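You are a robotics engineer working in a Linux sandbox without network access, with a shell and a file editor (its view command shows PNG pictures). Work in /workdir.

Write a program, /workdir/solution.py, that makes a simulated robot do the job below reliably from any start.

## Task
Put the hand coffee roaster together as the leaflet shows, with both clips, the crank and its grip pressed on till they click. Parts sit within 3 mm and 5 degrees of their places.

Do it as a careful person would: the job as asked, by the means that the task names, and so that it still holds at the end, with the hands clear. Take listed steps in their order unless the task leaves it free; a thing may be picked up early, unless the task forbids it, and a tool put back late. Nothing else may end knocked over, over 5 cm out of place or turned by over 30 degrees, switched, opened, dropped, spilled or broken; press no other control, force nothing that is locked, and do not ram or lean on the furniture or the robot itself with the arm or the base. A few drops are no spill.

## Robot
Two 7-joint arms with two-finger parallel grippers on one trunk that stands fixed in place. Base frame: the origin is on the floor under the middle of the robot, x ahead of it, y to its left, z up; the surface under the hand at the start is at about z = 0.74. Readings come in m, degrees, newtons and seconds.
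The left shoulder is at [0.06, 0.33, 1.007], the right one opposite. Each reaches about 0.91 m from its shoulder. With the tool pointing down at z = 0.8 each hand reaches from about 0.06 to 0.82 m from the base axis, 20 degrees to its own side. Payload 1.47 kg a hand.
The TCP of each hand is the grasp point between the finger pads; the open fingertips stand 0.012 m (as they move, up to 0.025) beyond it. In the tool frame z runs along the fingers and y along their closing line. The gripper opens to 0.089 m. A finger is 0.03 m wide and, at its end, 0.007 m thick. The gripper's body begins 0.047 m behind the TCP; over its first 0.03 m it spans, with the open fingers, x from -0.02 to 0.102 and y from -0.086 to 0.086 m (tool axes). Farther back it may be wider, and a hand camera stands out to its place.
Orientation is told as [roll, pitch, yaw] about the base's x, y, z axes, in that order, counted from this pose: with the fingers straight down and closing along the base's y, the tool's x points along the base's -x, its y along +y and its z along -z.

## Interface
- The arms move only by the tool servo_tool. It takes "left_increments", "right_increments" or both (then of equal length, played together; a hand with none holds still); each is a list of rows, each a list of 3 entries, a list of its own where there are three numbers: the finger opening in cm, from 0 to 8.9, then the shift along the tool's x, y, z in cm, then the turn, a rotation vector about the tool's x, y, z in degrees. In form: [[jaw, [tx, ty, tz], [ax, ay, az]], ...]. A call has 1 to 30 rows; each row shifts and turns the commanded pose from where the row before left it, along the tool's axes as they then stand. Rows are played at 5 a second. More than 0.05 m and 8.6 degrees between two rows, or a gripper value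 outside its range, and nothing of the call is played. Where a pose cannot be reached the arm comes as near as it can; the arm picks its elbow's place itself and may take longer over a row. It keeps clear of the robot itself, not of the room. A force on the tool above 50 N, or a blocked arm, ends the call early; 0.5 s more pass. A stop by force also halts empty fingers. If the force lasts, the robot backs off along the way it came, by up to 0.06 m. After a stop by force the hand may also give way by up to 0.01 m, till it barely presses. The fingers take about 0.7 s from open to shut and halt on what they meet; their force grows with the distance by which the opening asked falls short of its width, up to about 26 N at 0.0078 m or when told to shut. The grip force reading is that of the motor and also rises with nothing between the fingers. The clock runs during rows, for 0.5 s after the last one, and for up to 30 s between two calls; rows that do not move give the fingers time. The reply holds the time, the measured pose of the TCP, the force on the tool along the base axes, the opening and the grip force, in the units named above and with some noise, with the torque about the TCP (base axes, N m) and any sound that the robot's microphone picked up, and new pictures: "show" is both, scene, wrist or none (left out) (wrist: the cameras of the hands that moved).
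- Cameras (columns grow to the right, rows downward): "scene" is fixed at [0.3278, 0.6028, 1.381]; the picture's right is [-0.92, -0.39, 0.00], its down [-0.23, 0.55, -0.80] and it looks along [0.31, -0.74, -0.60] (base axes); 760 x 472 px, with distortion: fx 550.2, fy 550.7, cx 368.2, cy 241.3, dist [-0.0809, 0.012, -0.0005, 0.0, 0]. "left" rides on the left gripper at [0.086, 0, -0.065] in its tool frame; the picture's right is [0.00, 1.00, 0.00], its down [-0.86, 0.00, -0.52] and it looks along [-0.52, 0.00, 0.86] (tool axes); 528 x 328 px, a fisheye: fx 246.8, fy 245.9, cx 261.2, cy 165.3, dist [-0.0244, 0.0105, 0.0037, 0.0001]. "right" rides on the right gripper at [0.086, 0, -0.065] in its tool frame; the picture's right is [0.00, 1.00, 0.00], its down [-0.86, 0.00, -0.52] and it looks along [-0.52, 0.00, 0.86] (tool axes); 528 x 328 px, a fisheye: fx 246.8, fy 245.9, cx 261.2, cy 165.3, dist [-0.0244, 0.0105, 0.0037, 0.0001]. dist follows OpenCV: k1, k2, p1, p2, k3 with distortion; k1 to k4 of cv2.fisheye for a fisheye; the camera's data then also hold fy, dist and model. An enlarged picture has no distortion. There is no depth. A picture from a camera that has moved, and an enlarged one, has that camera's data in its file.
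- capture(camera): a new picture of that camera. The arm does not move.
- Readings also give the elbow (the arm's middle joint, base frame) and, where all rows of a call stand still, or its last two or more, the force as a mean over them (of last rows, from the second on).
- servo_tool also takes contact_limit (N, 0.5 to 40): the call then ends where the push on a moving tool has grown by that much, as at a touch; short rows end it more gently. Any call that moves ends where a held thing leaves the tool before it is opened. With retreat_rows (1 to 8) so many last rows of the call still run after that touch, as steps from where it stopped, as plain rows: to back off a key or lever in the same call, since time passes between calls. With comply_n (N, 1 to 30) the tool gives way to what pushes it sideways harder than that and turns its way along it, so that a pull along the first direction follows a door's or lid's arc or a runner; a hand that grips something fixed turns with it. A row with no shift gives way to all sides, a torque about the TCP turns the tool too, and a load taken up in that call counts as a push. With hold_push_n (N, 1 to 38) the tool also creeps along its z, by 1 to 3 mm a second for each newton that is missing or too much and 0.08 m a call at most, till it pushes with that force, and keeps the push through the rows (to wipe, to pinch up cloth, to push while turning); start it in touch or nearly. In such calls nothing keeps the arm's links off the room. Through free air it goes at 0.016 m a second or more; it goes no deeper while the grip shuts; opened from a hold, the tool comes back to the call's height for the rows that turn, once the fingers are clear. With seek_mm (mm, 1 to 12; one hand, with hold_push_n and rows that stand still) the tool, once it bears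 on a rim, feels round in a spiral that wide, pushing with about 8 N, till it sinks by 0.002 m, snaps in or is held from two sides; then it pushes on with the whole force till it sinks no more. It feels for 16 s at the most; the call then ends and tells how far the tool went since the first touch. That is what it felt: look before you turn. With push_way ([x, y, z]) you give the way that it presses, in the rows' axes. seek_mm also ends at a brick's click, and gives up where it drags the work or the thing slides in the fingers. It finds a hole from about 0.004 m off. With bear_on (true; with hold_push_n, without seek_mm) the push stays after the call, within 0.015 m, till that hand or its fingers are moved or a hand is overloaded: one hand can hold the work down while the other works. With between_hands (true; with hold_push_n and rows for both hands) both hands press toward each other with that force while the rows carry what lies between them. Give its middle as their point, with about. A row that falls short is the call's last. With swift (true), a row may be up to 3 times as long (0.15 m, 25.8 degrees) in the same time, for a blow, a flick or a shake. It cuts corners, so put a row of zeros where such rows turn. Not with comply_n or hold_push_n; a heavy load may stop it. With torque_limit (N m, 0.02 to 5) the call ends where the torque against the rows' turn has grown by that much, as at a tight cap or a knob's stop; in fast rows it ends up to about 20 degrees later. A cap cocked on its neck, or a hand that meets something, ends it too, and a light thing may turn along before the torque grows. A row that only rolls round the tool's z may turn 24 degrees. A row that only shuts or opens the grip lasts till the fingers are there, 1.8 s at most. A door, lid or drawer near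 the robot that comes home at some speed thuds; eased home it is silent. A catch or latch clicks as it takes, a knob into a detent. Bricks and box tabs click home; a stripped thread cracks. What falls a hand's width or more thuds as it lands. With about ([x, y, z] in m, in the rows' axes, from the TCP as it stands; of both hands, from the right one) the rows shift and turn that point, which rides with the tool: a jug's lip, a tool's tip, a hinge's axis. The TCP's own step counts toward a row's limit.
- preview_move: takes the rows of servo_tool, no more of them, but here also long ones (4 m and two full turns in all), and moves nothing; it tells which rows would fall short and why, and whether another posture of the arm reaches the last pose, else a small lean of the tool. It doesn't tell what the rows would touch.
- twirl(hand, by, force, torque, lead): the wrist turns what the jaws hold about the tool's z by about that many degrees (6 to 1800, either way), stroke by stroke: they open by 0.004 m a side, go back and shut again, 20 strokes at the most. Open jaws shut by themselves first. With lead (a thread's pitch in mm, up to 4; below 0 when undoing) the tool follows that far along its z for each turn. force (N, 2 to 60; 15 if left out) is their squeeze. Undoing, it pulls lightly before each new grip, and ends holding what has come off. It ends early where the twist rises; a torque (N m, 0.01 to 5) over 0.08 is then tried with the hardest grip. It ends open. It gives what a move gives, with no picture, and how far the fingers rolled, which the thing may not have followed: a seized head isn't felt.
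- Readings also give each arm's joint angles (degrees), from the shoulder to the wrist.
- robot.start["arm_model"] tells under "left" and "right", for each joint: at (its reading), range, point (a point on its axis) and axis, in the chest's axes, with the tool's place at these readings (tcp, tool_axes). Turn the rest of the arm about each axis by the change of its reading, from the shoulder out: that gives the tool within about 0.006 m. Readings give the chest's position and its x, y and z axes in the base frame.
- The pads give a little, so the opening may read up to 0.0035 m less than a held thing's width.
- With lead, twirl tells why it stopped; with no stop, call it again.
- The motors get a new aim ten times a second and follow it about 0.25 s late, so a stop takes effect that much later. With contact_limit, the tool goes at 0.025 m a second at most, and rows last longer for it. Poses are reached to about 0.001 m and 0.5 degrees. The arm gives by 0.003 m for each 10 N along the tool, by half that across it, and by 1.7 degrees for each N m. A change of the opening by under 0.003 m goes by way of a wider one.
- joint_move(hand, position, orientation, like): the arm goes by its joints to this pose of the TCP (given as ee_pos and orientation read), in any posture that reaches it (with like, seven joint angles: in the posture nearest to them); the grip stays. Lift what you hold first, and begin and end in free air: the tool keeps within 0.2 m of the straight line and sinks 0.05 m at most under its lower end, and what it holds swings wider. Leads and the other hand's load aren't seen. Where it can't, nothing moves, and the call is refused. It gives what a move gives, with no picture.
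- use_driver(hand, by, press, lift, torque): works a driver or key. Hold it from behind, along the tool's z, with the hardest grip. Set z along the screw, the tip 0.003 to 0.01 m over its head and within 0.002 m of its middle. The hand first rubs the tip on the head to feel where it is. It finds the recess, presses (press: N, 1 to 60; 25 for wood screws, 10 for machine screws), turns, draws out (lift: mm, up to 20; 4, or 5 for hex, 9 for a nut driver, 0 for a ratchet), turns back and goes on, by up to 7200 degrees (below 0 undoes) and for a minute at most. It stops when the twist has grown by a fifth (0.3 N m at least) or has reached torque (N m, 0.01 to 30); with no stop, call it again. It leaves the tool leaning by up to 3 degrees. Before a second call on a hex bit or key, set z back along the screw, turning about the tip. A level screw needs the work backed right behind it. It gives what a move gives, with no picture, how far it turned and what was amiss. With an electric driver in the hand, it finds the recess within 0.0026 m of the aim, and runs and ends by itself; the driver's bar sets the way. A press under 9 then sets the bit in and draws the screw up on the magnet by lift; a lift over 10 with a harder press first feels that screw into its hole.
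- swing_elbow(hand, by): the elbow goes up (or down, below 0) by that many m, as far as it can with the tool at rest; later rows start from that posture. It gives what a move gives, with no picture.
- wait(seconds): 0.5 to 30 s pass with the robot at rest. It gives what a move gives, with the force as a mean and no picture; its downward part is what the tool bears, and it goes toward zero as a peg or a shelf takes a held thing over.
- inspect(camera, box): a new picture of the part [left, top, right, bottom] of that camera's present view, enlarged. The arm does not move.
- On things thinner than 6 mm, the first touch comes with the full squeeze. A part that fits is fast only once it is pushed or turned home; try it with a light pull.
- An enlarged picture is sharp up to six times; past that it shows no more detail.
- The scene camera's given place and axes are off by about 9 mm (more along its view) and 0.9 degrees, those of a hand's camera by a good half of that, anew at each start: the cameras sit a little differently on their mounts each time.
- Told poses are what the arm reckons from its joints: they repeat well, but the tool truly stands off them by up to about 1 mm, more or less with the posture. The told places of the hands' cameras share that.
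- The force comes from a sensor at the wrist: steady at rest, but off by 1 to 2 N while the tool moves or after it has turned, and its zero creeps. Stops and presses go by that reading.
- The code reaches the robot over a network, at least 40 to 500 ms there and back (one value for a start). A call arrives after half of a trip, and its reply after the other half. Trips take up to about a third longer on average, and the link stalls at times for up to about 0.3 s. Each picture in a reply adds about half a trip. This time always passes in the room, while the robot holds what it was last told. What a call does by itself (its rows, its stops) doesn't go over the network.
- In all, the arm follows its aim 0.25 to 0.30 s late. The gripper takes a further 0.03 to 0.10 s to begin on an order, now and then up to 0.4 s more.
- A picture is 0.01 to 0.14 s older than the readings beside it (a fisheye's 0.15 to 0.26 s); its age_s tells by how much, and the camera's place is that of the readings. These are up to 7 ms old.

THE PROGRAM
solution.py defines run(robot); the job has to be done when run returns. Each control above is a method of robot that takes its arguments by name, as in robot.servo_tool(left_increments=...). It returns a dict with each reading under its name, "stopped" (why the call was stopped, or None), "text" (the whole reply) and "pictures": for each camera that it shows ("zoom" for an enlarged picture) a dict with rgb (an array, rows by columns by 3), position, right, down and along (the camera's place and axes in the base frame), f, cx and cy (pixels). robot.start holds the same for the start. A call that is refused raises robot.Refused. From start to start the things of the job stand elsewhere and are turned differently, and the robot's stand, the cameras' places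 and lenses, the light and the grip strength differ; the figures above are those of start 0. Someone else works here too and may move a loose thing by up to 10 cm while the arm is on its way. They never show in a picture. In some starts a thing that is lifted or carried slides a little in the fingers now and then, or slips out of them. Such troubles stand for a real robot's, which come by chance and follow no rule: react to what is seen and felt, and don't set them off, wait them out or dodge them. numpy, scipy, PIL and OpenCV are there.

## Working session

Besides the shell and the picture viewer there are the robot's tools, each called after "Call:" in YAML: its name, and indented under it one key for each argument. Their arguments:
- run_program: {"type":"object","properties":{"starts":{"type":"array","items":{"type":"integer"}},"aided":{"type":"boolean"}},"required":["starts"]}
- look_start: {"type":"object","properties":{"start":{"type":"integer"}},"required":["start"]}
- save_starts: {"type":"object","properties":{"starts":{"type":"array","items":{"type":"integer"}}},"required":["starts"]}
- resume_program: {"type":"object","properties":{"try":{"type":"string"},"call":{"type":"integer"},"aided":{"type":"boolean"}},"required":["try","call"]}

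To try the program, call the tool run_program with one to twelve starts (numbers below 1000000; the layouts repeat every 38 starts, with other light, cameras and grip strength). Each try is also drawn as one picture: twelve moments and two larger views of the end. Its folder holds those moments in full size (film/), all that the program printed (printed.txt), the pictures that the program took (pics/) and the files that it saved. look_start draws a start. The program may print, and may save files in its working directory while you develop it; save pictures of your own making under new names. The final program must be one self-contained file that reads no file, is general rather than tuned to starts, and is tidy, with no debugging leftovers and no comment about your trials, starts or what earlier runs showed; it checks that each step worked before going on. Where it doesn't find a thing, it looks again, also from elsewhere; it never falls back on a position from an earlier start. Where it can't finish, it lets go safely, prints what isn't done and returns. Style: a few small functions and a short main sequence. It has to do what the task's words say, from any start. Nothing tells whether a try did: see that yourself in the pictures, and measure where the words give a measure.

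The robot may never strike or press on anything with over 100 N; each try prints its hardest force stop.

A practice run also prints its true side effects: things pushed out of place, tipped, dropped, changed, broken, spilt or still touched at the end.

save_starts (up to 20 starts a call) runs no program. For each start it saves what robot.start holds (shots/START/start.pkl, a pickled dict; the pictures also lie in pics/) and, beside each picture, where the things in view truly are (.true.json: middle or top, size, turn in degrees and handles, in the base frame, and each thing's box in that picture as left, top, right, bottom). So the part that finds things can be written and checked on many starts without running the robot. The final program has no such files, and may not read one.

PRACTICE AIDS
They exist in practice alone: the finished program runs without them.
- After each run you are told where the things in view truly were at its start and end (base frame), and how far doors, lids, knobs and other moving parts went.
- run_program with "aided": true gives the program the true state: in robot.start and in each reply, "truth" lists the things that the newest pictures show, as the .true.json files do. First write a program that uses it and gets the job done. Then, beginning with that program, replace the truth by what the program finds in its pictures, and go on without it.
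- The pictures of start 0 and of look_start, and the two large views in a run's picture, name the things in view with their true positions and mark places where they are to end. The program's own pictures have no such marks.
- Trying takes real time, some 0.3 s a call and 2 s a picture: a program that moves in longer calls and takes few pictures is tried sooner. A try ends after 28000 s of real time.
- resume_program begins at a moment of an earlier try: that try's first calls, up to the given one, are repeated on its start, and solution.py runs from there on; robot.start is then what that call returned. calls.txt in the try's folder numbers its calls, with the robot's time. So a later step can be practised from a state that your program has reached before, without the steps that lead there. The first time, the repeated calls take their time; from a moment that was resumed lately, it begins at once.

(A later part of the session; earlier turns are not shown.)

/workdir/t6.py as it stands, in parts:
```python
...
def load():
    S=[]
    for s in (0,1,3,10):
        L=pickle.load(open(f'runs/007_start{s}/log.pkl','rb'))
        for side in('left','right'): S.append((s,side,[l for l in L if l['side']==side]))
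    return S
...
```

```bash
cd /workdir && cat lg.sh; grep -n "pop" runs/017_start55/log.txt | cut -c1-60; n=$(grep -n "pop" runs/017_start55/log.txt | head -1 | cut -d: -f1); sed -n "$((n-12)),$((n+32))p" runs/017_start55/log.txt | cut -c1-260
```

```text
#!/bin/bash
# lg.sh run from to : compact log
awk -v a=$2 -v b=$3 '{n=substr($1,2)+0} n>=a && n<=b' /workdir/runs/$1/log.txt | sed -e 's/ cpu=[0-9]*//' -e "s/'push_way.*]}/}/" -e 's/the force on the tool changed by as much as was asked/touch/' -e 's/  */ /g' -e 's/\[ /[/g' -e "s/'contact_limit'/cl/" | (if [ -z "$Q" ]; then sed "s@ q \[[^]]*\]@@"; else cat; fi) | cut -c1-${W:-190}
798:[642 t=1441 cpu=237] servo l 2  p [490.8  50.  889.5] [ 
[634 t=1430 cpu=235]   REG 223 tie base 13 moved [ 0.2 -0.   0.   0.   0.   0.2] at [490.1 -21.3 753.1] sup 0.47
[634 t=1430 cpu=236]   REG 224 seen_grasp clip 1 moved [-1.1 -1.8  0.8  1.9  0.   0. ] at [489.1  40.1 894.4] sup 0.68
[634 t=1430 cpu=236]   GOAL [490.7  50.8 886.9] [ -1.4  -1.5 -89.9] slide [-2.6 -0.  -1.1  0.   1.9  0. ]
[635 t=1433 cpu=236] servo l 7 {'contact_limit': 6} p [490.   49.9 899.8] [ -0.1  -1.6 -89.5] F [-0.2  0.2 -0.4] gap 43.9 27.2 q [ 67.  14. -36. 114.  12.  54. 114.]  
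[637 t=1433 cpu=236]   REG 225 tie base 13 moved [0.1 0.  0.  0.  0.  0. ] at [490.3 -21.3 753.1] sup 0.48
[637 t=1433 cpu=237]   REG 226 seen_grasp clip 1 moved [-0.6 -0.5  1.   2.3  0.   0.1] at [489.4  41.2 874.6] sup 0.61
[637 t=1433 cpu=237]   GOAL [490.5  50.1 886.3] [ -1.8  -1.8 -89.9] slide [-1.6 -0.  -1.3 -0.   2.3  0. ]
[638 t=1436 cpu=237] servo l 2  p [490.4  50.5 898.5] [  0.   -2.3 -90.1] F [ 0.1  0.2 -0.5] gap 43.9 27.2 q [ 66.  14. -36. 114.  13.  54. 113.]  
[639 t=1438 cpu=237] servo l 9 {'contact_limit': 3.5} p [490.7  49.9 889.5] [  0.1  -2.3 -90. ] F [0.  0.3 1.1] gap 43.9 27.6 q [ 66.  15. -36. 115.  14.  52. 113.] STOP stopped in row 8 (left hand): the force on the tool changed by as much as was asked; 
[639 t=1438 cpu=237]   inserted; short 3.2 clicked False
[640 t=1439 cpu=237] servo l 2  p [490.8  49.9 889.2] [  0.   -2.3 -90. ] F [-0.2  0.4  1.8] gap 43.9 27.2 q [ 66.  15. -36. 115.  14.  52. 113.]  
[641 t=1440 cpu=237] servo l 2  p [490.9  50.1 889. ] [  0.1  -2.2 -90. ] F [-1.3  1.4  4.2] gap 43.9 27.8 q [ 66.  15. -36. 115.  14.  52. 113.]  heard: snap
[642 t=1441 cpu=237] servo l 2  p [490.8  50.  889.5] [  0.1  -2.3 -90.1] F [-0.1  0.5  1. ] gap 43.9 28.2 q [ 66.  15. -36. 115.  14.  52. 113.]  heard: pop
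[643 t=1442 cpu=237] servo l 2  p [491.   49.8 888.3] [  0.1  -2.3 -90.1] F [ 0.   0.2 -0.3] gap 48.0 0.1 q [ 66.  15. -36. 115.  14.  52. 113.]  
[644 t=1444 cpu=237] servo l 5  p [490.6  50.2 943.7] [  0.   -2.3 -90. ] F [-0.1  0.1 -0.3] gap 48.0 0.1 q [ 66.  11. -36. 111.   9.  60. 116.]  
[644 t=1444 cpu=237]   astray [-0.4 -0.2  0. ]
[644 t=1444 cpu=237]   TRUE clip minus believed [ 1.1 -0.1  2.8] tilt 0 yaw 180 0
[644 t=1444 cpu=237] ===== (13, 'clip')
[644 t=1444 cpu=237]   plan clip left w 44.0 grasp [ 0.  -8.  34.8  0.  -0.  90. ] posture [534.4  47.4  13.5]
[645 t=1449 cpu=238] servo r 22  p [ 309.6 -420.5 1000.4] [  0.    0.2 -79.6] F [0.2 0.3 0.1] gap 88.8 0.1 q [  15.  -48.  -26.  146.  -19.   80. -100.]  
[646 t=1453 cpu=238] servo l 15  p [308.9 419.4 999. ] [ -0.3  -0.2 -40. ] F [-0.3  0.1  0. ] gap 48.0 0.0 q [ 28. -54. -34. 146. -27.  84. 149.]  
[647 t=1460 cpu=238] servo l 30  p [593.4  33.5 828.3] [ -0.3  -0.2 164.2] F [ 0.3  0.  -0.3] gap 52.0 0.0 q [ 169.  -52. -123.   88.  -46.   66.   39.]  
[648 t=1462 cpu=238] servo l 3  p [593.4  33.6 828.4] [ -0.3  -0.2 164.3] F [ 0.2  0.1 -0.2] gap 52.0 0.1 q [ 169.  -52. -123.   88.  -46.   66.   39.]  
[649 t=1462 cpu=238]   APP 227 confirm clip 1 views 0.44 at [585.2  34.9 748.4] up 1.00 moved [-0.3 -0.6 -0. ]
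[650 t=1464 cpu=238] servo l 2  p [592.7  32.1 796.3] [ -0.1   0.3 163.7] F [ 0.2 -0.2 -0.2] gap 52.0 0.0 q [ 170.  -54. -126.   89.  -48.   62.   40.]  
[651 t=1466 cpu=238] servo l 6 {'contact_limit': 5} p [592.3  32.4 774.2] [  0.1  -0.1 163.7] F [-0.1  0.   0.1] gap 52.0 0.0 q [ 170.  -56. -127.   89.  -49.   60.   40.]  
[652 t=1467 cpu=238] servo l 2  p [594.2  32.8 774.2] [  0.1   0.  163.7] F [-0.2 -0.1  0.2] gap 52.0 0.1 q [ 170.  -56. -127.   89.  -49.   60.   40.]  
[653 t=1468 cpu=238] servo l 2  p [594.1  32.8 774.2] [  0.1  -0.1 163.7] F [-0.3  0.   0.2] gap 43.9 27.2 q [ 170.  -56. -127.   89.  -49.   61.   40.]  
[654 t=1469 cpu=238] servo l 4  p [593.2  32.6 829.3] [  0.1  -0.1 163.7] F [-0.4  0.3 -0.2] gap 43.9 27.3 q [ 168.  -52. -123.   88.  -46.   66.   38.]  
[655 t=1473 cpu=238] servo l 14  p [491.3 -91.5 920.4] [-0.1 -0.1 90.1] F [-0.4  0.2 -0.3] gap 43.9 27.5 q [175. -66. -92.  82. -66.  92. -12.]  
[656 t=1474 cpu=238] servo l 3  p [491.4 -91.5 920.5] [-0.1 -0.1 90.1] F [-0.5  0.2 -0.3] gap 43.9 27.7 q [175. -66. -92.  82. -66.  92. -12.]  
[657 t=1478 cpu=238] servo r 16  p [ 291.6 -247.3 1087.9] [-0.1  0.1 -0.2] F [ 1.3  0.9 -0.2] gap 88.8 0.1 q [  48.  -48.  -17.  134.  -12.   93. -144.]  
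[659 t=1478 cpu=239]   REG 228 tie base 14 moved [-0.8 -0.8  0.   0.   0.  -0.7] at [489.5 -22.1 753.1] sup 0.42
[659 t=1478 cpu=240]   REG 229 seen_grasp clip 1 moved [-0.7 -3.6  1.  -5.5  0.   0. ] at [491.1 -87.1 895.6] sup 0.71
[659 t=1478 cpu=240]   GOAL [489.9 -90.1 885.4] [ 4.3 -4.3 89.3] slide [ 1.1  0.  -1.8 -0.   5.5  0. ]
[660 t=1481 cpu=240] servo l 7 {'contact_limit': 6} p [491.9 -89.9 916.4] [ 0.1 -0.8 90.1] F [ 0.2  0.  -1. ] gap 43.9 28.2 q [176. -68. -90.  82. -69.  94. -12.]  left hand out of reach, approached as far as the arm can: row 2 (row 2: joint 1 at its end (1 is
[662 t=1481 cpu=240]   REG 230 tie base 14 moved [0.7 0.2 0.  0.  0.  0.1] at [490.2 -21.9 753.1] sup 0.45
[662 t=1481 cpu=241]   REG 231 seen_grasp clip 1 moved [-0.2 -4.4  2.6 -5.7  0.1 -0. ] at [491.9 -86.1 893.2] sup 0.69
[662 t=1481 cpu=241]   GOAL [490.4 -89.  883.8] [ 4.4 -4.6 89.5] slide [ 1.7  0.  -3.4  0.   5.7 -0. ]
[663 t=1484 cpu=241] servo l 2  p [492.2 -89.4 915.1] [ 0.1 -0.8 90.1] F [ 0.3 -0.1 -0.5] gap 43.9 27.4 q [175. -68. -90.  82. -69.  94. -12.]  left hand out of reach, approached as far as the arm can: row 1 (row 1: joint 1 at its end (1 is at the shoulder); s
[664 t=1488 cpu=241] servo l 16 {'contact_limit': 3.5} p [496.8 -83.9 896.4] [-0.7 -2.1 91. ] F [-0.1 -0.1  0.7] gap 43.9 27.4 q [175. -70. -90.  83. -71.  94. -10.] STOP stopped in row 16 (left hand): the force on the tool changed by as much as was asked; 
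[665 t=1488 cpu=241] servo l 4  p [496.8 -83.9 896.4] [-0.7 -2.1 91. ] F [-0.3 -0.2  0.6] gap 43.9 27.2 q [175. -70. -90.  83. -71.  94. -11.]  left hand out of reach, approached as far as the arm can: row 1 (row 1: joint 1 at its end (1 is at the shoulder); s
[667 t=1488 cpu=242]   REG 232 tie base 14 moved [-0.5 -0.1  0.   0.   0.  -0.4] at [489.7 -22.  753.1] sup 0.41
[667 t=1488 cpu=243]   REG 233 seen_grasp clip 1 moved [-0.4 -3.7  1.7 -8.7 -0.1 -0.1] at [497.1 -79.3 872.1] sup 0.60
[667 t=1488 cpu=243]   GOAL [489.3 -90.6 884.7] [ 6.7 -6.9 88.9] slide [-0.3  0.  -3.  -0.   8.7  0. ]
```

```bash
cd /workdir && cat runs/01[4-7]_*/log.txt | grep -o "heard:[^|]*" | sort | uniq -c | sort -rn | head -20; head -c 600 runs/017_start55/calls.txt
```

```text
     53 heard: snap
     51 heard: snap 
      1 heard: thud 
      1 heard: thud
      1 heard: pop
1 2.2 s joint_move
2 3.6 s servo_tool
3 3.7 s inspect
4 5.2 s servo_tool
5 5.3 s inspect
6 10.5 s joint_move
7 11.9 s servo_tool
8 12.0 s inspect
9 13.5 s servo_tool
10 13.6 s inspect
11 19.9 s servo_tool
12 20.0 s inspect
13 23.1 s servo_tool
14 23.2 s inspect
15 25.7 s servo_tool
16 25.8 s inspect
17 29.0 s servo_tool
18 29.1 s inspect
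19 34.1 s servo_tool
20 37.9 s servo_tool
21 38.0 s inspect
22 41.1 s servo_tool
23 41.2 s inspect
24 43.8 s servo_tool
25 43.9 s inspect
26 47.0 s servo_tool
27 47.1 s inspect
28 58.6 s servo_tool
29 58.7 s inspect
30 63.2 s servo_tool
31 63.5 s inspect
32 68
```

```bash
cd /workdir && for r in 017_start3 017_start7 017_start14 017_start38; do echo $r; grep -B2 -A2 "heard: snap" runs/$r/log.txt | grep -v "^--" | sed -e 's/ cpu=[0-9]*//' -e 's/  */ /g' -e "s@ q \[[^]]*\]@@" | cut -c1-130; done | head -90
```

```text
017_start3
[738 t=1911] GOAL [470.7 90.7 889. ] [-0.4 0.4 90.1] slide [ 1.3 0. -0.2 0. -0.5 0. ]
[739 t=1914] servo l 2 p [470.8 90.8 901.7] [-0.1 0.5 90.1] F [ 0.3 -0.2 -0.2] gap 43.9 25.6 
[740 t=1916] servo l 9 {'contact_limit': 3.5} p [470.5 89.9 889.7] [ 0. 0.4 90.1] F [ 0.4 0.7 -0.9] gap 43.9 26.0 STOP heard: snap
[740 t=1916] inserted; short 0.7 clicked True
[741 t=1917] servo l 2 p [470.6 89.7 890.2] [ 0. 0.4 90.1] F [0.2 0.2 0. ] gap 48.1 0.0 
[761 t=1957] GOAL [470.3 -49.4 889.7] [ 0.1 0.2 -90.1] slide [ 0.1 0. 0.3 -0. -0.2 0. ]
[762 t=1960] servo r 2 p [469.8 -49.3 901.9] [ 0. 0.2 -90.2] F [ 0. -0.3 -0.4] gap 43.9 25.7 
[763 t=1962] servo r 8 {'contact_limit': 3.5} p [470.5 -49.9 890.1] [ 0. 0.1 -90.3] F [ 0.1 -0.1 -2. ] gap 43.9 25.6 STOP heard: s
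[763 t=1962] inserted; short 0.4 clicked True
[764 t=1963] servo r 2 p [471.1 -48.9 890. ] [ 0. 0.1 -90.3] F [-0.1 -0.1 -0.1] gap 48.1 0.0 
[796 t=2029] servo r 2 p [470.4 -89.1 842.4] [ -0.4 80.3 -90. ] F [ 0.4 -2.5 3.4] gap 20.0 26.5 
[797 t=2030] servo r 2 p [470.4 -88.6 842.6] [ -0.4 80.3 -90. ] F [ 0. -2.8 3.6] gap 20.0 25.8 
[798 t=2031] servo r 2 p [470.7 -87.4 843.1] [ -0.3 80.3 -90. ] F [ 0.1 -3.7 4.9] gap 20.0 26.3 heard: snap
[799 t=2032] servo r 2 p [470.7 -88.3 843. ] [ -0.3 80.3 -90. ] F [ 0.9 -1.6 3.1] gap 20.0 26.0 
[800 t=2033] servo l 2 p [469.9 40.7 859.5] [ 0.3 0. -89.6] F [-0.1 0.1 0. ] gap 60.0 0.0 
[854 t=2155] servo l 2 p [469.7 38.4 858.5] [ 0.1 -0.3 -89.7] F [0.2 0.2 0.1] gap 54.7 26.0 
[855 t=2156] servo r 2 p [ 470.4 -101.2 810.1] [ -1.2 79.9 -91.5] F [-0.1 -1.7 0. ] gap 22.1 26.2 
[856 t=2157] servo r 2 p [470.3 -99.9 810.4] [ -1.2 80. -91.4] F [ 0.6 -1.6 0.9] gap 22.1 25.9 heard: snap
[857 t=2158] servo r 2 p [ 470.3 -100. 810.4] [ -1.2 80. -91.5] F [ 0.4 -1.6 1.4] gap 22.1 25.5 
[858 t=2160] servo l 2 p [469.6 38.9 858.5] [ 0.1 -0.2 -89.9] F [-0.1 0. -0.3] gap 60.0 0.2 
017_start7
[483 t=1038] servo r 2 p [472.5 54.4 889.5] [ 0.2 8.7 -99. ] F [-1.4 -0.3 11.6] gap 44.1 21.4 
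[484 t=1039] servo r 2 p [472.7 54.5 889.4] [ 0.2 8.8 -99. ] F [-1.7 -0.2 12.4] gap 44.1 20.7 
[485 t=1040] servo r 2 p [472. 52.6 889. ] [ -0.1 8.2 -99.2] F [-0.4 -1. 1.1] gap 44.1 21.5 heard: snap
[486 t=1041] servo r 2 p [472. 52.6 889. ] [ 0.1 8.7 -99.1] F [ 0. -0.1 0.1] gap 48.1 0.1 
[487 t=1043] servo r 5 p [472.4 53. 944. ] [ 0.1 8.7 -99.1] F [0. 0.1 0.2] gap 48.1 0.0 
[504 t=1073] GOAL [448.9 -79.6 888. ] [ 0.5 0.4 -100. ] slide [-0.6 0. -0.1 0. -0.5 0. ]
[505 t=1076] servo r 2 p [449.4 -79.7 901.1] [ -0.3 0.8 -100.3] F [ 0. 0.2 -0.3] gap 44.1 20.3 
[506 t=1078] servo r 9 {'contact_limit': 3.5} p [449.1 -79.2 888.2] [ 0.1 0.4 -100. ] F [-0.1 0. 0.4] gap 44.1 21.5 STOP heard: sn
[506 t=1078] inserted; short 0.2 clicked True
[507 t=1079] servo r 2 p [449.2 -79.2 888.3] [ 0.1 0.4 -100. ] F [0. 0. 0.] gap 48.1 0.0 
[548 t=1177] servo l 2 p [464.8 8.9 858.1] [ 0. 0.1 -99.6] F [ 0.1 0.4 -0.2] gap 54.7 20.4 
[549 t=1178] servo r 2 p [ 442.5 -115.1 842. ] [ 1.4 -80. 78.7] F [-0.1 -1.3 -0.3] gap 19.9 20.9 
[550 t=1179] servo r 2 p [ 442.9 -113.8 842.1] [ 1.4 -80. 78.7] F [ 0.2 -2.5 0.2] gap 19.9 20.8 heard: snap
[551 t=1180] servo r 2 p [ 442.8 -113.9 842.1] [ 1.4 -80. 78.7] F [ 0. -2.8 0.2] gap 19.9 20.6 
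[552 t=1181] servo l 2 p [464.9 9.3 858.1] [ 0. 0.1 -99.6] F [ 0.1 -0.1 -0.3] gap 60.0 0.1 
[608 t=1318] servo l 2 p [465. 10. 858.1] [ 0.1 0.3 -100. ] F [-0.2 0.3 0.1] gap 54.7 20.7 
[609 t=1319] servo r 2 p [ 441.6 -131.8 813.3] [ -38.2 65.2 -134.9] F [-0.1 -1.4 -0.3] gap 21.7 20.8 
[610 t=1320] servo r 2 p [ 441.8 -130.8 813.8] [ -38.2 65.2 -135.1] F [ 0.8 -2.1 0.6] gap 21.7 20.9 heard: snap
[611 t=1321] servo r 2 p [ 441.7 -130.9 813.6] [ -38.3 65.3 -135.1] F [ 0.6 -1.3 2.5] gap 21.7 20.8 
[612 t=1322] servo l 2 p [465.8 9.7 858.1] [ 0.1 0.4 -100. ] F [ 0.5 0. -0.5] gap 60.4 0.0 
017_start14
[427 t=899] GOAL [553.8 56.1 889.8] [-1.2 1.1 85.6] slide [-0.4 -0. 0.7 -0. -1.5 0. ]
[428 t=901] servo l 2 p [554.5 55.5 902.4] [-0.1 1.3 85.6] F [ 0.7 -0.2 -0.2] gap 44.1 27.7 
[429 t=904] servo l 9 {'contact_limit': 3.5} p [553.9 56.8 890.1] [-0.2 1.2 85.6] F [-0.1 0.8 -2.1] gap 44.1 27.9 STOP heard: snap
[429 t=904] inserted; short 0.3 clicked True
[430 t=905] servo l 2 p [554.1 56.4 890.8] [-0.1 1.1 85.6] F [-0.3 0.2 0.4] gap 48.1 0.1 
[449 t=941] GOAL [541.8 -82.5 889.3] [ -0.5 -0.6 -95. ] slide [-1.6 0. 1.2 0. 0.7 0. ]
[450 t=944] servo r 2 p [541.3 -82.8 902.2] [ 0. -0.5 -95.1] F [ 0.2 0.2 -0.2] gap 44.1 27.4 
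[451 t=946] servo r 9 {'contact_limit': 3.5} p [542.1 -82.3 889.2] [ 0. -0.4 -95.1] F [ 0.3 -0.1 0.2] gap 44.1 28.4 STOP heard: sn
[451 t=946] inserted; short -0.1 clicked True
[452 t=947] servo r 2 p [542.1 -82.3 889.1] [ 0. -0.4 -95.1] F [-0.2 -0.3 -0.1] gap 48.1 0.0 
[494 t=1052] servo l 2 p [550.5 5.6 857.4] [ -0.1 -0.2 -95.1] F [ 0.3 -0.2 0.4] gap 54.8 28.1 
[495 t=1053] servo r 2 p [ 538.3 -120.9 842.5] [ -1. -79. 86.2] F [ 0. -1.1 -0.1] gap 19.9 27.5 
[496 t=1054] servo r 2 p [ 538.4 -119.3 842.6] [ -1.1 -79. 86.2] F [ 0.5 -2.2 0.6] gap 19.9 28.3 heard: snap
[497 t=1055] servo r 2 p [ 538.3 -119.7 842.6] [ -1. -79. 86.1] F [ 0.2 -1.5 0.1] gap 19.9 27.7 
[498 t=1056] servo l 2 p [550.4 5.7 857.4] [ -0.1 -0.2 -95.1] F [0.1 0. 0.2] gap 60.1 0.1 
[554 t=1191] servo l 2 p [549.7 5.3 857.3] [ 0.1 0.1 -94.7] F [ 0.5 0.1 -0.1] gap 54.8 27.6 
[555 t=1192] servo r 2 p [ 537.7 -134. 811.7] [ 0.5 81.9 -94.8] F [-0.2 -1.7 -0.2] gap 21.6 28.1 
[556 t=1193] servo r 2 p [ 537.2 -133.2 811.8] [ 0.3 81.7 -94.9] F [-0.4 -1.9 -2. ] gap 21.6 27.6 heard: snap
[557 t=1194] servo r 2 p [ 537.2 -133.5 811.8] [ 0.6 81.8 -94.6] F [-0.6 -1.4 -1.4] gap 21.6 27.2 
[558 t=1196] servo l 2 p [549.7 5.4 857.3] [ 0.1 0.2 -94.7] F [ 0. -0.2 0.1] gap 60.1 0.1 
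017_start38
[533 t=1127] GOAL [560.5 40.6 886.7] [-1.6 1.6 90.1] slide [ 1.3 0. -0.8 -0. -2. 0. ]
[534 t=1130] servo r 2 p [560.6 40.9 899.6] [-0.1 2.2 89.8] F [-0.1 -0.1 0. ] gap 44.1 27.7 
[535 t=1132] servo r 8 {'contact_limit': 3.5} p [561.3 42. 887.6] [-0.1 1.9 89.8] F [0.1 1. 0.3] gap 44.1 27.5 STOP heard: snap | 
[535 t=1132] inserted; short 0.9 clicked True
[536 t=1134] servo r 2 p [561.4 41.6 887.4] [-0.1 1.9 89.8] F [ 0. 0.2 -0.2] gap 47.9 0.1 
[556 t=1180] GOAL [ 562.5 -100.4 888.5] [ -1.4 -1.4 -89.6] slide [-0.4 0. -0.3 0. 1.8 -0. ]
[557 t=1182] servo r 2 p [ 562.4 -100. 901.8] [ -0.1 -2. -90.1] F [-0.1 0.2 -0.3] gap 44.1 27.9 
[558 t=1184] servo r 8 {'contact_limit': 3.5} p [562.4 -98.9 889.4] [ 0. -1.8 -89.5] F [-0.2 0.9 -0.3] gap 44.1 27.8 STOP heard: s
[558 t=1184] inserted; short 0.9 clicked True
[559 t=1186] servo r 2 p [562.9 -99.8 890.4] [ 0. -1.8 -89.5] F [ 0. -0.1 0. ] gap 47.9 0.0 
[600 t=1284] servo l 2 p [562.5 -9.7 857.3] [ 0.1 -0.3 -90. ] F [-0.8 0.3 -0.1] gap 55.1 27.9 
[601 t=1284] servo r 2 p [ 563.7 -139.2 843. ] [ 0.1 -80. 89.9] F [-1.2 -1.3 -0.3] gap 20.1 27.9 
[602 t=1286] servo r 2 p [ 563.3 -137.6 843.2] [ 0.2 -80. 89.9] F [-1.1 -2.4 0.4] gap 20.1 27.5 heard: snap
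[603 t=1286] servo r 2 p [ 563.3 -138.4 843.3] [ 0.2 -80. 89.8] F [-0.4 -1.6 -0.1] gap 20.1 27.8 
[604 t=1288] servo l 2 p [563.5 -10.1 857.2] [ 0. -0.3 -90. ] F [ 0.2 -0.1 -0.1] gap 60.0 0.0 
[643 t=1388] servo l 2 p [560.6 -8.6 857.5] [ 0.1 0. -89.5] F [-0.1 0.2 0.3] gap 55.1 27.9 
[644 t=1388] servo r 2 p [ 563.4 -149.9 809.6] [ 0.6 82.3 -89. ] F [-0.1 -1.4 -0.6] gap 22.0 28.0 
[645 t=1390] servo r 2 p [ 562.8 -149.2 809.5] [ 0.4 82.3 -89.2] F [ 0.4 -1.6 -0.6] gap 22.0 28.0 heard: snap
[646 t=1391] servo r 2 p [ 562.8 -149.2 809.5] [ 0.4 82.3 -89.1] F [ 0.4 -1.8 -0.9] gap 22.0 27.7 
[647 t=1392] servo l 2 p [560.6 -8.4 857.6] [ 0. 0. -89.6] F [-0.1 -0.2 0.1] gap 60.0 0.1 
```

```bash
cd /workdir && cat > t75.py <<'E'
import re,glob,numpy as np
rows=[]
for f in sorted(glob.glob('runs/01[4-7]_*/log.txt')):
    for l in open(f):
        m=re.match(r'\[(\d+) .*?\] (servo|joint) (\w) (\d+).*? p \[(.*?)\].* q \[(.*?)\]',l)
        if m: rows.append((f[5:-8],int(m[1]),m[2],m[3],np.array(m[5].split(),float),np.array(m[6].split(),float),'out of reach' in l))
q=np.array([r[5] for r in rows]);p=np.array([r[4] for r in rows]);oor=np.array([r[6] for r in rows])
park=(np.abs(np.abs(p)-(310,420,1000)).max(1)<5)&np.array([r[2]=='servo' for r in rows])
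print(len(q),park.sum(),'park |q3| pct',np.percentile(abs(q[park,2]),[25,50,75,90,99]),'q5',np.percentile(abs(q[park,4]),[50,90,99,100]))
for j in range(7): print(j+1,np.percentile(q[:,j],[0,0.1,1,50,99,99.9,100]))
import collections
for name,c in (('q1>120',abs(q[:,0])>120),('q1>150',abs(q[:,0])>150),('q3>70',abs(q[:,2])>70),('q6<0',q[:,5]<0),('q5>120',abs(q[:,4])>120),('oor',oor)):
    d=collections.defaultdict(list)
    for r,k in zip(rows,c):
        if k: d[r[0]].append(r[1])
    print(name,{k:(len(v),v[0]) for k,v in d.items()})
# q3 at park -> max |q1| in next 3 calls of the same hand
out=[]
for i in np.flatnonzero(park):
    nxt=[j for j in range(i+1,min(i+80,len(rows))) if rows[j][0]==rows[i][0] and rows[j][3]==rows[i][3]][:2]
    if nxt and rows[nxt[0]][2]=='servo': out.append((abs(q[i,2]),abs(q[nxt,2]).max()))
out=np.array(out)
for a in range(0,40,5):
    s=out[(out[:,0]>=a)&(out[:,0]<a+5),1]
    if len(s): print(a,len(s),np.percentile(s,[50,90,100]))
E
python3 t75.py; python3 - <<'E'
import pickle,glob
s=pickle.load(open(sorted(glob.glob('/workdir/shots/*/start.pkl'))[0],'rb'))
print([j['range'] for j in s['arm_model']['left']['joints']] if 'joints' in s['arm_model']['left'] else s['arm_model']['left'])
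E
```

```text
19548 1915 park |q3| pct [  4.  15.  29. 136. 149.] q5 [ 11.  33.  47. 176.]
1 [-162.    -150.453 -133.       7.     119.53   175.     176.   ]
2 [-107.     -94.453  -70.      23.      69.      91.     102.   ]
3 [-158. -149.  -92.   16.  137.  149.  154.]
4 [ 23.    46.    50.   108.   152.53 160.   169.  ]
5 [-106.     -81.     -56.      -3.      86.     115.906  176.   ]
6 [-95.    -24.906  24.     61.     99.    113.453 131.   ]
7 [-175. -167. -162.   -4.  148.  160.  176.]
q1>120 {'014_start1': (10, 55), '014_start10': (10, 159), '014_start11': (6, 109), '014_start3': (11, 53), '014_start6': (28, 89), '014_start7': (5, 100), '014_start8': (4, 336), '015_start0': (1, 242), '015_start10': (13, 226), '015_start12': (2, 114), '015_start13': (2, 96), '015_start15': (11, 76), '015_start16': (19, 75), '015_start17': (4, 116), '015_start18': (3, 129), '015_start19': (4, 118), '015_start2': (13, 112), '015_start5': (10, 49), '015_start9': (9, 86), '016_start0': (1, 304), '016_start10': (24, 98), '016_start11': (7, 109), '016_start12': (12, 115), '016_start13': (22, 55), '016_start15': (15, 76), '016_start16': (28, 80), '016_start17': (19, 88), '016_start2': (16, 106), '016_start5': (21, 49), '016_start6': (28, 94), '016_start9': (23, 86), '017_start1': (4, 56), '017_start14': (11, 106), '017_start18': (15, 129), '017_start19': (1, 411), '017_start3': (11, 53), '017_start38': (4, 70), '017_start4': (3, 88), '017_start47': (2, 157), '017_start51': (7, 77), '017_start55': (58, 122), '017_start7': (3, 301), '017_start8': (32, 143)}
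q1>150 {'014_start10': (1, 684), '014_start6': (11, 93), '014_start8': (1, 485), '015_start10': (6, 226), '015_start15': (1, 92), '015_start16': (3, 77), '015_start17': (3, 116), '015_start5': (3, 81), '015_start9': (2, 88), '016_start10': (5, 705), '016_start13': (10, 55), '016_start15': (2, 92), '016_start16': (16, 82), '016_start17': (4, 102), '016_start2': (1, 108), '016_start5': (4, 79), '016_start6': (7, 98), '016_start9': (2, 88), '017_start18': (1, 731), '017_start3': (5, 111), '017_start55': (47, 647)}
q3>70 {'014_start1': (34, 55), '014_start10': (42, 100), '014_start11': (14, 109), '014_start3': (82, 47), '014_start6': (52, 89), '014_start7': (41, 92), '014_start8': (37, 94), '015_start0': (4, 78), '015_start10': (28, 159), '015_start12': (30, 78), '015_start13': (12, 57), '015_start15': (21, 74), '015_start16': (42, 75), '015_start17': (11, 116), '015_start18': (7, 108), '015_start19': (26, 80), '015_start2': (30, 96), '015_start5': (39, 49), '015_start9': (14, 86), '016_start0': (33, 78), '016_start10': (79, 98), '016_start11': (25, 109), '016_start12': (46, 79), '016_start13': (122, 55), '016_start15': (59, 74), '016_start16': (60, 80), '016_start17': (34, 86), '016_start2': (60, 96), '016_start5': (79, 49), '016_start6': (97, 53), '016_start9': (94, 86), '017_start1': (134, 56), '017_start14': (52, 96), '017_start18': (26, 108), '017_start19': (7, 80), '017_start3': (33, 47), '017_start38': (9, 68), '017_start4': (23, 57), '017_start47': (32, 128), '017_start51': (48, 77), '017_start55': (89, 90), '017_start7': (33, 92), '017_start8': (89, 88)}
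q6<0 {'015_start16': (6, 387), '016_start6': (6, 569), '016_start9': (11, 323), '017_start3': (12, 659), '017_start51': (5, 616)}
q5>120 {'014_start1': (4, 482), '017_start3': (10, 659)}
oor {'015_start17': (2, 118), '016_start17': (2, 125), '016_start2': (2, 487), '016_start6': (4, 570), '016_start9': (2, 340), '017_start3': (2, 683), '017_start55': (21, 660)}
0 471 [  9.  42. 113.]
5 215 [ 27.  52. 122.]
10 221 [ 29.  61. 114.]
15 154 [ 31.5  65.4 122. ]
20 154 [ 37.5  73.7 133. ]
25 157 [ 31.  104.2 148. ]
30 131 [ 49. 128. 147.]
35 14 [ 80.  134.8 141. ]
{'at': [40.8, -8.18, -11.86, 115.26, -1.78, 72.75, -150.46], 'range': [[-175.0, 175.0], [-116.0, 118.0], [-175.0, 175.0], [-3.0, 181.0], [-175.0, 175.0], [-95.0, 178.0], [-175.0, 175.0]], 'point': [[0.06, 0.33, 0.0], [0.06, 0.33, 0.0], [0.0285, 0.3572, 0.29], [0.074, 0.3322, 0.2973], [0.3796, 0.1614, 0.2698], [0.3796, 0.1614, 0.2698], [0.4457, 0.1239, 0.1728]], 'axis': [[0.0, 0.0, -1.0], [0.6535, 0.757, 0.0], [0.1077, -0.0929, -0.9898], [0.4856, 0.8737, -0.0292], [-0.8305, 0.4715, 0.2964], [0.4938, 0.8696, 0.0004], [-0.0004, -0.0003, 1.0]], 'slides': [False, False, False, False, False, False, False], 'tcp': [0.4458, 0.1239, 0.023], 'tool_axes': [[-1.0, 0.0008, -0.0004], [0.0008, 1.0, 0.0003], [0.0004, 0.0003, -1.0]]}
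```

```bash
cd /workdir && n=$(grep -n "thud" runs/017_start55/log.txt | head -1 | cut -d: -f1); sed -n "$((n-9)),$((n+3))p" runs/017_start55/log.txt | sed -e 's/ cpu=[0-9]*//' -e 's/  */ /g' | cut -c1-330; echo; for r in 017_start3:683 016_start6:570 016_start9:340 016_start2:487; do W=250 Q=1 ./lg.sh ${r%:*} $((${r#*:}-1)) $((${r#*:}+2)) | grep -v REG; echo; done
```

```text
[697 t=1518] GOAL [489.3 -89.7 884.5] [ 5.7 -5.9 88.8] slide [ 0.5 0. -2.8 -0. 7.4 -0. ]
[698 t=1521] servo l 2 p [492. -81.4 896.2] [-0.4 -3.4 90. ] F [-0.1 0. 0.4] gap 43.9 27.8 q [176. -69. -91. 83. -70. 94. -12.] left hand out of reach, approached as far as the arm can: row 1 (row 1: joint 1 at its end (1 is at the shoulder); short by 0.01 m and 4.0 degrees)
[699 t=1523] servo l 12 {'contact_limit': 3.5} p [492.4 -80.4 896.2] [-0.3 -3.4 90. ] F [ 0.1 -0.3 0.7] gap 43.9 27.7 q [175. -69. -91. 83. -70. 94. -12.] STOP stopped in row 7 (left hand): the force on the tool changed by as much as was asked; 
[700 t=1524] servo l 5 p [492.6 -79.9 896.3] [-0.5 -3.7 90.4] F [-0.6 -1.7 0.3] gap 43.9 27.9 q [176. -67. -93. 83. -68. 94. -12.] left hand out of reach, approached as far as the arm can: row 1 (row 1: joint 1 at its end (1 is at the shoulder); short by 0.005 m and 1.0 degrees)
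[700 t=1524] TROUBLE insert<mount<fit_part : the clip stops 12 mm short of its seat
[700 t=1524] LOCATE base [489.6 -21.7 753.1] true [(array([491., -20., 754.]), 0)]
[701 t=1525] servo l 19 p [494. -78.6 905.9] [-0.6 -3.6 90.4] F [-0.1 -1.7 -0.6] gap 43.9 27.8 q [176. -67. -92. 82. -68. 94. -12.] left hand out of reach, approached as far as the arm can: row 1 (row 1: joint 1 at its end (1 is at the shoulder); short by 0.019 m and 0.0 degrees)
[702 t=1525] joint_move EXC Refused('it found no way there; nothing moved')
[702 t=1525] TROUBLE ask<unfold<park<tour<look_around : refused: it found no way there; nothing moved
[703 t=1529] joint l 0 {'hand': 'left'} p [420.1 380.2 999.4] [ 0. -0.2 -172.2] F [ 0.3 -0.1 -0.4] gap 43.9 27.7 q [ -7. -22. -0. 133. -0. 69. 0.] heard: thud
[704 t=1532] servo r 13 p [463.9 -36. 955.1] [ 0.2 0.2 -10. ] F [ 0.9 0.7 -0.1] gap 88.8 0.1 q [ 54. 7. -19. 112. 3. 62. -136.] 
[706 t=1535] servo l 7 p [310. 419. 999.8] [ -0.1 0.2 -160.5] F [0.5 0.3 0.1] gap 43.9 27.6 q [-14. -44. -4. 148. -3. 76. 3.] 
[707 t=1539] servo r 19 p [498. 0.5 955.5] [ 0.3 -0.2 -110.1] F [-0.2 -0.1 0.2] gap 88.8 0.1 q [ 61. 17. -27. 99. 8. 66. -38.] 

[682 t=1780] joint l 0 {'hand': 'left'} p [309.8 420.3 1000. ] [0. -0.1 79.8] F [-0.6 0.1 -0.5] gap 88.8 0.1 q [-18. -43. -1. 148. -1. 76. -119.] 
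[683 t=1785] servo r 18 p [614.3 -230.1 873.5] [0.1 -0.1 -97.9] F [-0.7 0.4 -0.3] gap 63.9 0.2 q [176. -76. -102. 36. 108. -94. 129.] right hand out of reach, approached as far as the arm can: row 12 (row 12: joint 1, 6 at its end (1 is at the should
[684 t=1785] servo r 5 p [614.9 -229.2 872.4] [0.1 0. -97.9] F [-0.5 0.2 -0.3] gap 63.9 0.1 q [176. -76. -102. 35. 108. -95. 128.] right hand out of reach, approached as far as the arm can: row 1 (row 1: joint 1, 6 at its end (1 is at the shoulder); 
[684 t=1785] TROUBLE travel<pick_up<take<fit_part : the right hand does not get to its place
[684 t=1785] LOCATE base [470.2 19. 754.8] true [(array([471., 20., 754.]), 0)]
[685 t=1789] servo r 14 p [310. -421.4 998.4] [0.1 0.1 -128. ] F [-0.6 0.3 -0.4] gap 63.9 0.0 q [68. -38. -59. 127. 148. -78. 152.] 

[569 t=1440] servo l 30 p [490.1 -76.8 957.6] [-31.6 -47.8 -9.3] F [-0.8 -0.4 0.1] gap 14.9 28.4 q [161. -71. -81. 124. 59. -61. 98.] 
[570 t=1442] servo l 30 p [497.9 -101.4 945.7] [-45.5 -27.5 29.5] F [-0.3 -0.5 0.3] gap 14.9 27.9 q [176. -64. -91. 113. 61. -68. 140.] left hand out of reach, approached as far as the arm can: row 8 (row 8: joint 1 at its end (1 is at the shoulder);
[571 t=1444] servo l 3 p [497.9 -101.4 945.7] [-45.5 -27.6 29.4] F [-0.3 -0.2 0.2] gap 14.9 28.3 q [176. -64. -91. 113. 61. -68. 140.] 
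[572 t=1445] servo l 21 p [498.2 -100.3 945.6] [-46.4 -26.7 31.1] F [-0.8 -0.3 0.2] gap 14.9 28.2 q [175. -64. -91. 114. 60. -68. 142.] left hand out of reach, approached as far as the arm can: row 1 (row 1: joint 1 at its end (1 is at the shoulder);
[572 t=1445] TROUBLE travel<mount<fit_part<persist : the left hand does not get to its place
[572 t=1445] SETDOWN bearing block [531.7 -198.4 755.5] tilt 179

[339 t=829] servo l 6 p [408.7 -58. 1027.8] [-71.9 18.8 66. ] F [-0.8 0.6 -1.8] gap 48.4 0.0 q [132. 83. -112. 147. -50. -52. 41.] 
[339 t=829] TRUE stand minus believed [-0.7 0.6 -1. ] tilt 92 yaw 20 -160
[340 t=836] servo l 30 p [356. 200.5 1012.4] [34. 2.8 -124.6] F [0.7 0.8 -0.5] gap 48.4 0.1 q [96. 71. -134. 148. -103. -95. 175.] left hand out of reach, approached as far as the arm can: row 29 (row 29: joint 6, 7 at its end (1 is at the shoulder);
[341 t=837] servo l 8 p [354.5 219.5 1010.2] [31.4 1.2 -121.8] F [0.5 0.4 -0.6] gap 48.4 0.1 q [93. 69. -134. 147. -106. -95. 176.] left hand out of reach, approached as far as the arm can: row 2 (row 2: joint 6, 7 at its end (1 is at the shoulder); 
[342 t=842] joint l 0 {'hand': 'left'} p [309.8 419.8 1000.5] [-0.1 0.2 -89.4] F [0.5 1.2 -0.8] gap 48.4 0.0 q [-20. -43. 0. 147. 0. 76. 71.] 

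[486 t=1287] servo r 2 p [603.8 -76.4 770.2] [-23.4 12.7 -92.4] F [0. 0. -0.1] gap 0.0 20.8 q [5. 56. 21. 69. 2. 75. -71.] 
[487 t=1291] servo r 15 {cl: 8} p [645.5 -36.8 770.8] [-23.2 12.7 -92.4] F [0. 0. 0.1] gap 0.0 20.5 q [15. 80. 20. 23. 1. 95. -68.] right hand out of reach, approached as far as the arm can: row 13 (row 13: the arm is stretched; short by 0.007 m and 
[488 t=1292] servo r 5 p [604.1 -76.5 825.3] [-23.3 12.7 -92.4] F [0.2 -0.1 0.3] gap 0.0 20.3 q [5. 52. 21. 68. 4. 80. -70.] 
[488 t=1292] LOCATE wind shield [680.1 13.9 743.3] true [(array([650., -15., 741.]), 90), (array([680., 234., 772.]), 0)]
[489 t=1297] servo r 18 p [309.2 -419.3 1000.3] [0. 0.1 -121.3] F [0.2 -0.1 0.1] gap 0.0 20.5 q [-24. -43. 4. 148. 2. 76. -81.] 
```

```bash
cd /workdir && grep -n -E "TROUBLE|LOCATE|APP|TRUE bear|RECOG|=====" runs/017_start55/log.txt | sed -e 's/ cpu=[0-9]*//' -e 's/  */ /g' | awk '/9, .bearing/{f=1} f' | head -50 | cut -c1-170
```

```text
520:[442 t=980] ===== (9, 'bearing block')
524:[445 t=990] APP 137 confirm bearing block 1 views 0.43 at [ 495.7 -222.9 747.7] up 1.00 moved [-0.4 -0.2 -0.1]
529:[449 t=996] TROUBLE close_on<close_on<pick_up<take : the fingers hold 0 mm instead of 15 mm
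532:[451 t=999] LOCATE base [490. -21. 754.] true [(array([491., -20., 754.]), 0)]
536:[457 t=1012] APP 138 find_again base 3 views 0.45 at [490. -20.6 800.4] up 1.00 moved [ 0.1 0.4 -0.9]
538:[457 t=1012] LOCATE bearing block [ 495.7 -222.9 747.7] true [(array([ 440., -214., 748.]), 0), (array([ 707., -179., 748.]), 0)]
542:[463 t=1027] APP 139 find_again bearing block 3 views 0.00 at [ 493.5 -231.1 747.7] up 1.00 moved [-2.1 -8.2 -0. ]
543:[463 t=1027] APP 140 find bearing block 3 views 0.38 at [ 439.1 -213.9 747.5] up 1.00 moved [-0.9 0.1 -0. ]
544:[463 t=1027] APP 141 find bearing block 3 views 0.33 at [ 442.1 -217.2 747.5] up 1.00 moved [-1.9 2.8 -0. ]
545:[463 t=1027] APP 142 find bearing block 3 views 0.00 at [564.1 13.2 747.5] up 1.00 moved [-1.9 -0.8 -0.1]
546:[463 t=1027] APP 143 find bearing block 3 views 0.00 at [433.4 -40.3 747.6] up 1.00 moved [ 1.4 -2.3 0. ]
547:[463 t=1027] APP 144 find bearing block 3 views 0.00 at [562.9 -10.2 747.6] up 1.00 moved [-1.1 1.8 0. ]
548:[463 t=1027] APP 145 find bearing block 3 views 0.00 at [546.5 8.4 747.5] up 1.00 moved [ 0.5 -3.6 -0. ]
549:[463 t=1027] APP 146 find bearing block 3 views 0.00 at [409.3 -67.1 747.6] up 1.00 moved [3.3 0.9 0. ]
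550:[463 t=1027] APP 147 find bearing block 3 views 0.00 at [567. 32.2 747.5] up 1.00 moved [-1. -1.8 -0. ]
551:[463 t=1027] APP 148 find bearing block 3 views 0.00 at [546.8 -1. 747.5] up 1.00 moved [-1.2 3. -0. ]
552:[463 t=1027] APP 149 find bearing block 3 views 0.00 at [428.6 31.1 747.6] up 1.00 moved [2.6 3.1 0. ]
553:[463 t=1027] APP 150 find bearing block 3 views 0.54 at [266.6 -49.8 747.6] up 1.00 moved [-3.4 2.2 0. ]
554:[463 t=1027] APP 151 find bearing block 3 views 0.00 at [432. -80.8 747.6] up 1.00 moved [ 4. -0.8 0. ]
555:[463 t=1027] TRUE bearing block minus believed [ 173.4 -164.2 0.4] tilt 0 yaw -49 115
559:[466 t=1041] APP 152 confirm bearing block 1 views 0.00 at [264.1 -47.8 747.6] up 1.00 moved [-2.5 2. -0. ]
564:[470 t=1046] TROUBLE close_on<close_on<pick_up<take : the fingers hold 0 mm instead of 15 mm
567:[472 t=1049] LOCATE base [490. -20.6 753.1] true [(array([491., -20., 754.]), 0)]
572:[479 t=1067] APP 153 find_again base 3 views 0.45 at [490.1 -20.3 800.6] up 1.00 moved [0.1 0.2 0.2]
574:[479 t=1067] LOCATE bearing block [266.6 -49.8 747.6] true [(array([ 440., -214., 748.]), 0), (array([ 707., -179., 748.]), 0)]
578:[485 t=1083] APP 154 find_again bearing block 3 views 0.00 at [258.4 -48.6 747.6] up 1.00 moved [-8.2 1.2 -0. ]
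579:[485 t=1083] APP 155 find bearing block 3 views 0.36 at [ 440.7 -213.8 747.6] up 1.00 moved [0.7 0.2 0. ]
580:[485 t=1083] APP 156 find bearing block 3 views 0.26 at [ 449.7 -227.7 747.5] up 1.00 moved [ 1.7 0.3 -0. ]
581:[485 t=1083] APP 157 find bearing block 3 views 0.23 at [ 445.4 -212.5 747.6] up 1.00 moved [-0.6 -0.5 0. ]
582:[485 t=1083] APP 158 find bearing block 3 views 0.60 at [ 452. -277.7 747.6] up 1.00 moved [-0. 0.3 0. ]
583:[485 t=1083] APP 159 find bearing block 3 views 0.52 at [507.8 104.1 747.6] up 1.00 moved [3.8 2.1 0. ]
584:[485 t=1083] APP 160 find bearing block 3 views 0.00 at [516.3 70.9 747.6] up 1.00 moved [-1.7 -3.1 0. ]
585:[485 t=1083] APP 161 find bearing block 3 views 0.11 at [ 406.8 -264. 747.6] up 1.00 moved [ 0.8 -0. 0. ]
586:[485 t=1083] APP 162 find bearing block 3 views 0.42 at [473.9 103.7 747.6] up 1.00 moved [3.9 1.7 0. ]
587:[485 t=1083] APP 163 find bearing block 3 views 0.00 at [491.1 64.4 747.5] up 1.00 moved [ 3.1 -3.6 -0. ]
588:[485 t=1083] APP 164 find bearing block 3 views 0.23 at [ 506.1 -230.1 747.6] up 1.00 moved [ 2.1 -4.1 0. ]
589:[485 t=1083] APP 165 find bearing block 3 views 0.00 at [ 417.6 -140.8 747.6] up 1.00 moved [1.6 1.2 0.1]
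590:[485 t=1083] APP 166 find bearing block 3 views 0.00 at [ 454.6 -114.2 747.5] up 1.00 moved [-1.4 1.8 -0. ]
591:[485 t=1083] TRUE bearing block minus believed [-12. 63.7 0.4] tilt 0 yaw -49 137
596:[489 t=1100] APP 167 confirm bearing block 1 views 0.00 at [ 454.5 -278.4 747.6] up 1.00 moved [ 2.6 -0.7 -0. ]
601:[493 t=1106] TROUBLE close_on<close_on<pick_up<take : the fingers hold 0 mm instead of 15 mm
604:[495 t=1109] LOCATE base [490.1 -20.3 753.3] true [(array([491., -20., 754.]), 0)]
608:[501 t=1122] APP 168 find_again base 3 views 0.45 at [490.1 -20.6 800.1] up 1.00 moved [-0.1 -0.2 -0.5]
610:[501 t=1122] LOCATE bearing block [ 452. -277.7 747.6] true [(array([ 440., -214., 748.]), 0), (array([ 707., -179., 748.]), 0)]
614:[507 t=1138] APP 169 find_again bearing block 3 views 0.00 at [ 444. -284.7 747.6] up 1.00 moved [-8. -7. 0.]
615:[507 t=1138] APP 170 find bearing block 3 views 0.36 at [ 439. -213.7 747.5] up 1.00 moved [-1. 0.3 -0. ]
616:[507 t=1138] APP 171 find bearing block 3 views 0.27 at [ 442.2 -217.5 747.5] up 1.00 moved [ 0.2 2.5 -0.1]
617:[507 t=1138] APP 172 find bearing block 3 views 0.09 at [ 446.4 -211.3 747.5] up 1.00 moved [ 0.4 0.7 -0. ]
618:[507 t=1138] APP 173 find bearing block 3 views 0.00 at [ 671.9 -287.7 747.5] up 1.00 moved [-0.1 0.3 -0. ]
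619:[507 t=1138] APP 174 find bearing block 3 views 0.00 at [ 685.6 -180.9 747.6] up 1.00 moved [3.6 1.1 0. ]
```

```bash
cd /workdir && grep -l "views.pkl" *.py | tr '\n' ' '; cat prog.py | head -50
```

```text
dev2.py solution.py def run(robot):
    R=Arm(robot,'right');L=Arm(robot,'left');log=[]
    def box(A,name,b):
        z=robot.inspect(camera=A.side,box=b)['pictures']['zoom'];log.append(dict(name=name,side=A.side,pic=z,T=A.T,gap=A.get('finger_gap'),q=A.get('joint angles')))
    def shot(A,name,P,rad):
        z=A.zoom(np.array(P),rad);log.append(dict(name=name,side=A.side,pic=z,T=A.T,gap=A.get('finger_gap'),q=A.get('joint angles')))
    b=[t for t in robot.start['truth'] if 'base' in t['name']][0];B=b['centre']
    def tiles(A,sg):
        for x,y,v in [(.58,.09,140),(.38,.09,110),(.38,.29,110),(.58,.29,140)]:
            jump(A,down([x,sg*y,1.05],-sg*8));box(A,'tile',[156,v-105,366,v+105])
    def calib(A,sg):
        jump(A,down([B[0],B[1],.92],-sg*10))
        for k in range(3):
            shot(A,'base',B,.065)
            if k<2: A.play([[8.9,[0,0,0],[0,0,sg*24]]]*5)
    def fingers(A,sg):
        jump(A,down([.33,sg*.3,1.0],-sg*180,0))
    jump(R,down([.35,-.4,1.05],-20))
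    tiles(L,1) if 0 else None
    for A,sg in((L,-1),(R,1)):
        for x,y,v in [(.58,.29,140),(.58,.09,140),(.38,.29,110),(.38,.09,110)]:
            jump(A,down([x,-sg*y,1.05],-sg*10));box(A,'tile',[156,v-105,366,v+105])
        calib(A,sg)
        for g in (8.9,4.):
            if g<8: A.grip(g)
            box(A,'fingers',[141,150,381,310] if g>8 else [191,170,331,290])
        A.jaw=8.9
        if A is L: jump(A,down([.3,.42,1.05],160))
    pickle.dump(log,open('log.pkl','wb'))
    if abs(b['yaw'])<10:
        R.grip(8.9)
        jump(R,down([B[0],B[1],.9],b['yaw']));r=robot.inspect(camera='scene',box=[230,100,480,330])
        # the camera's error is unknown here, so the told place of the base is used
        R.move(down([B[0],B[1],.80],b['yaw']));R.move(down([B[0],B[1],.769],b['yaw']),contact_limit=5);print(R.r['text'])
        R.grip(0);print(R.get('finger_gap'),R.get('ft_force'))
        R.move(down([B[0],B[1],.83],b['yaw']));print(robot.wait(seconds=.5)['text'])
        R.move(down([B[0]-.06,B[1],.83],b['yaw']-80));R.move(down([B[0]-.06,B[1],.7695],b['yaw']-80),contact_limit=5);R.grip(8.9)
        R.move(down([B[0]-.06,B[1],.9],b['yaw']-80));r=robot.inspect(camera='scene',box=[200,100,450,330])
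```

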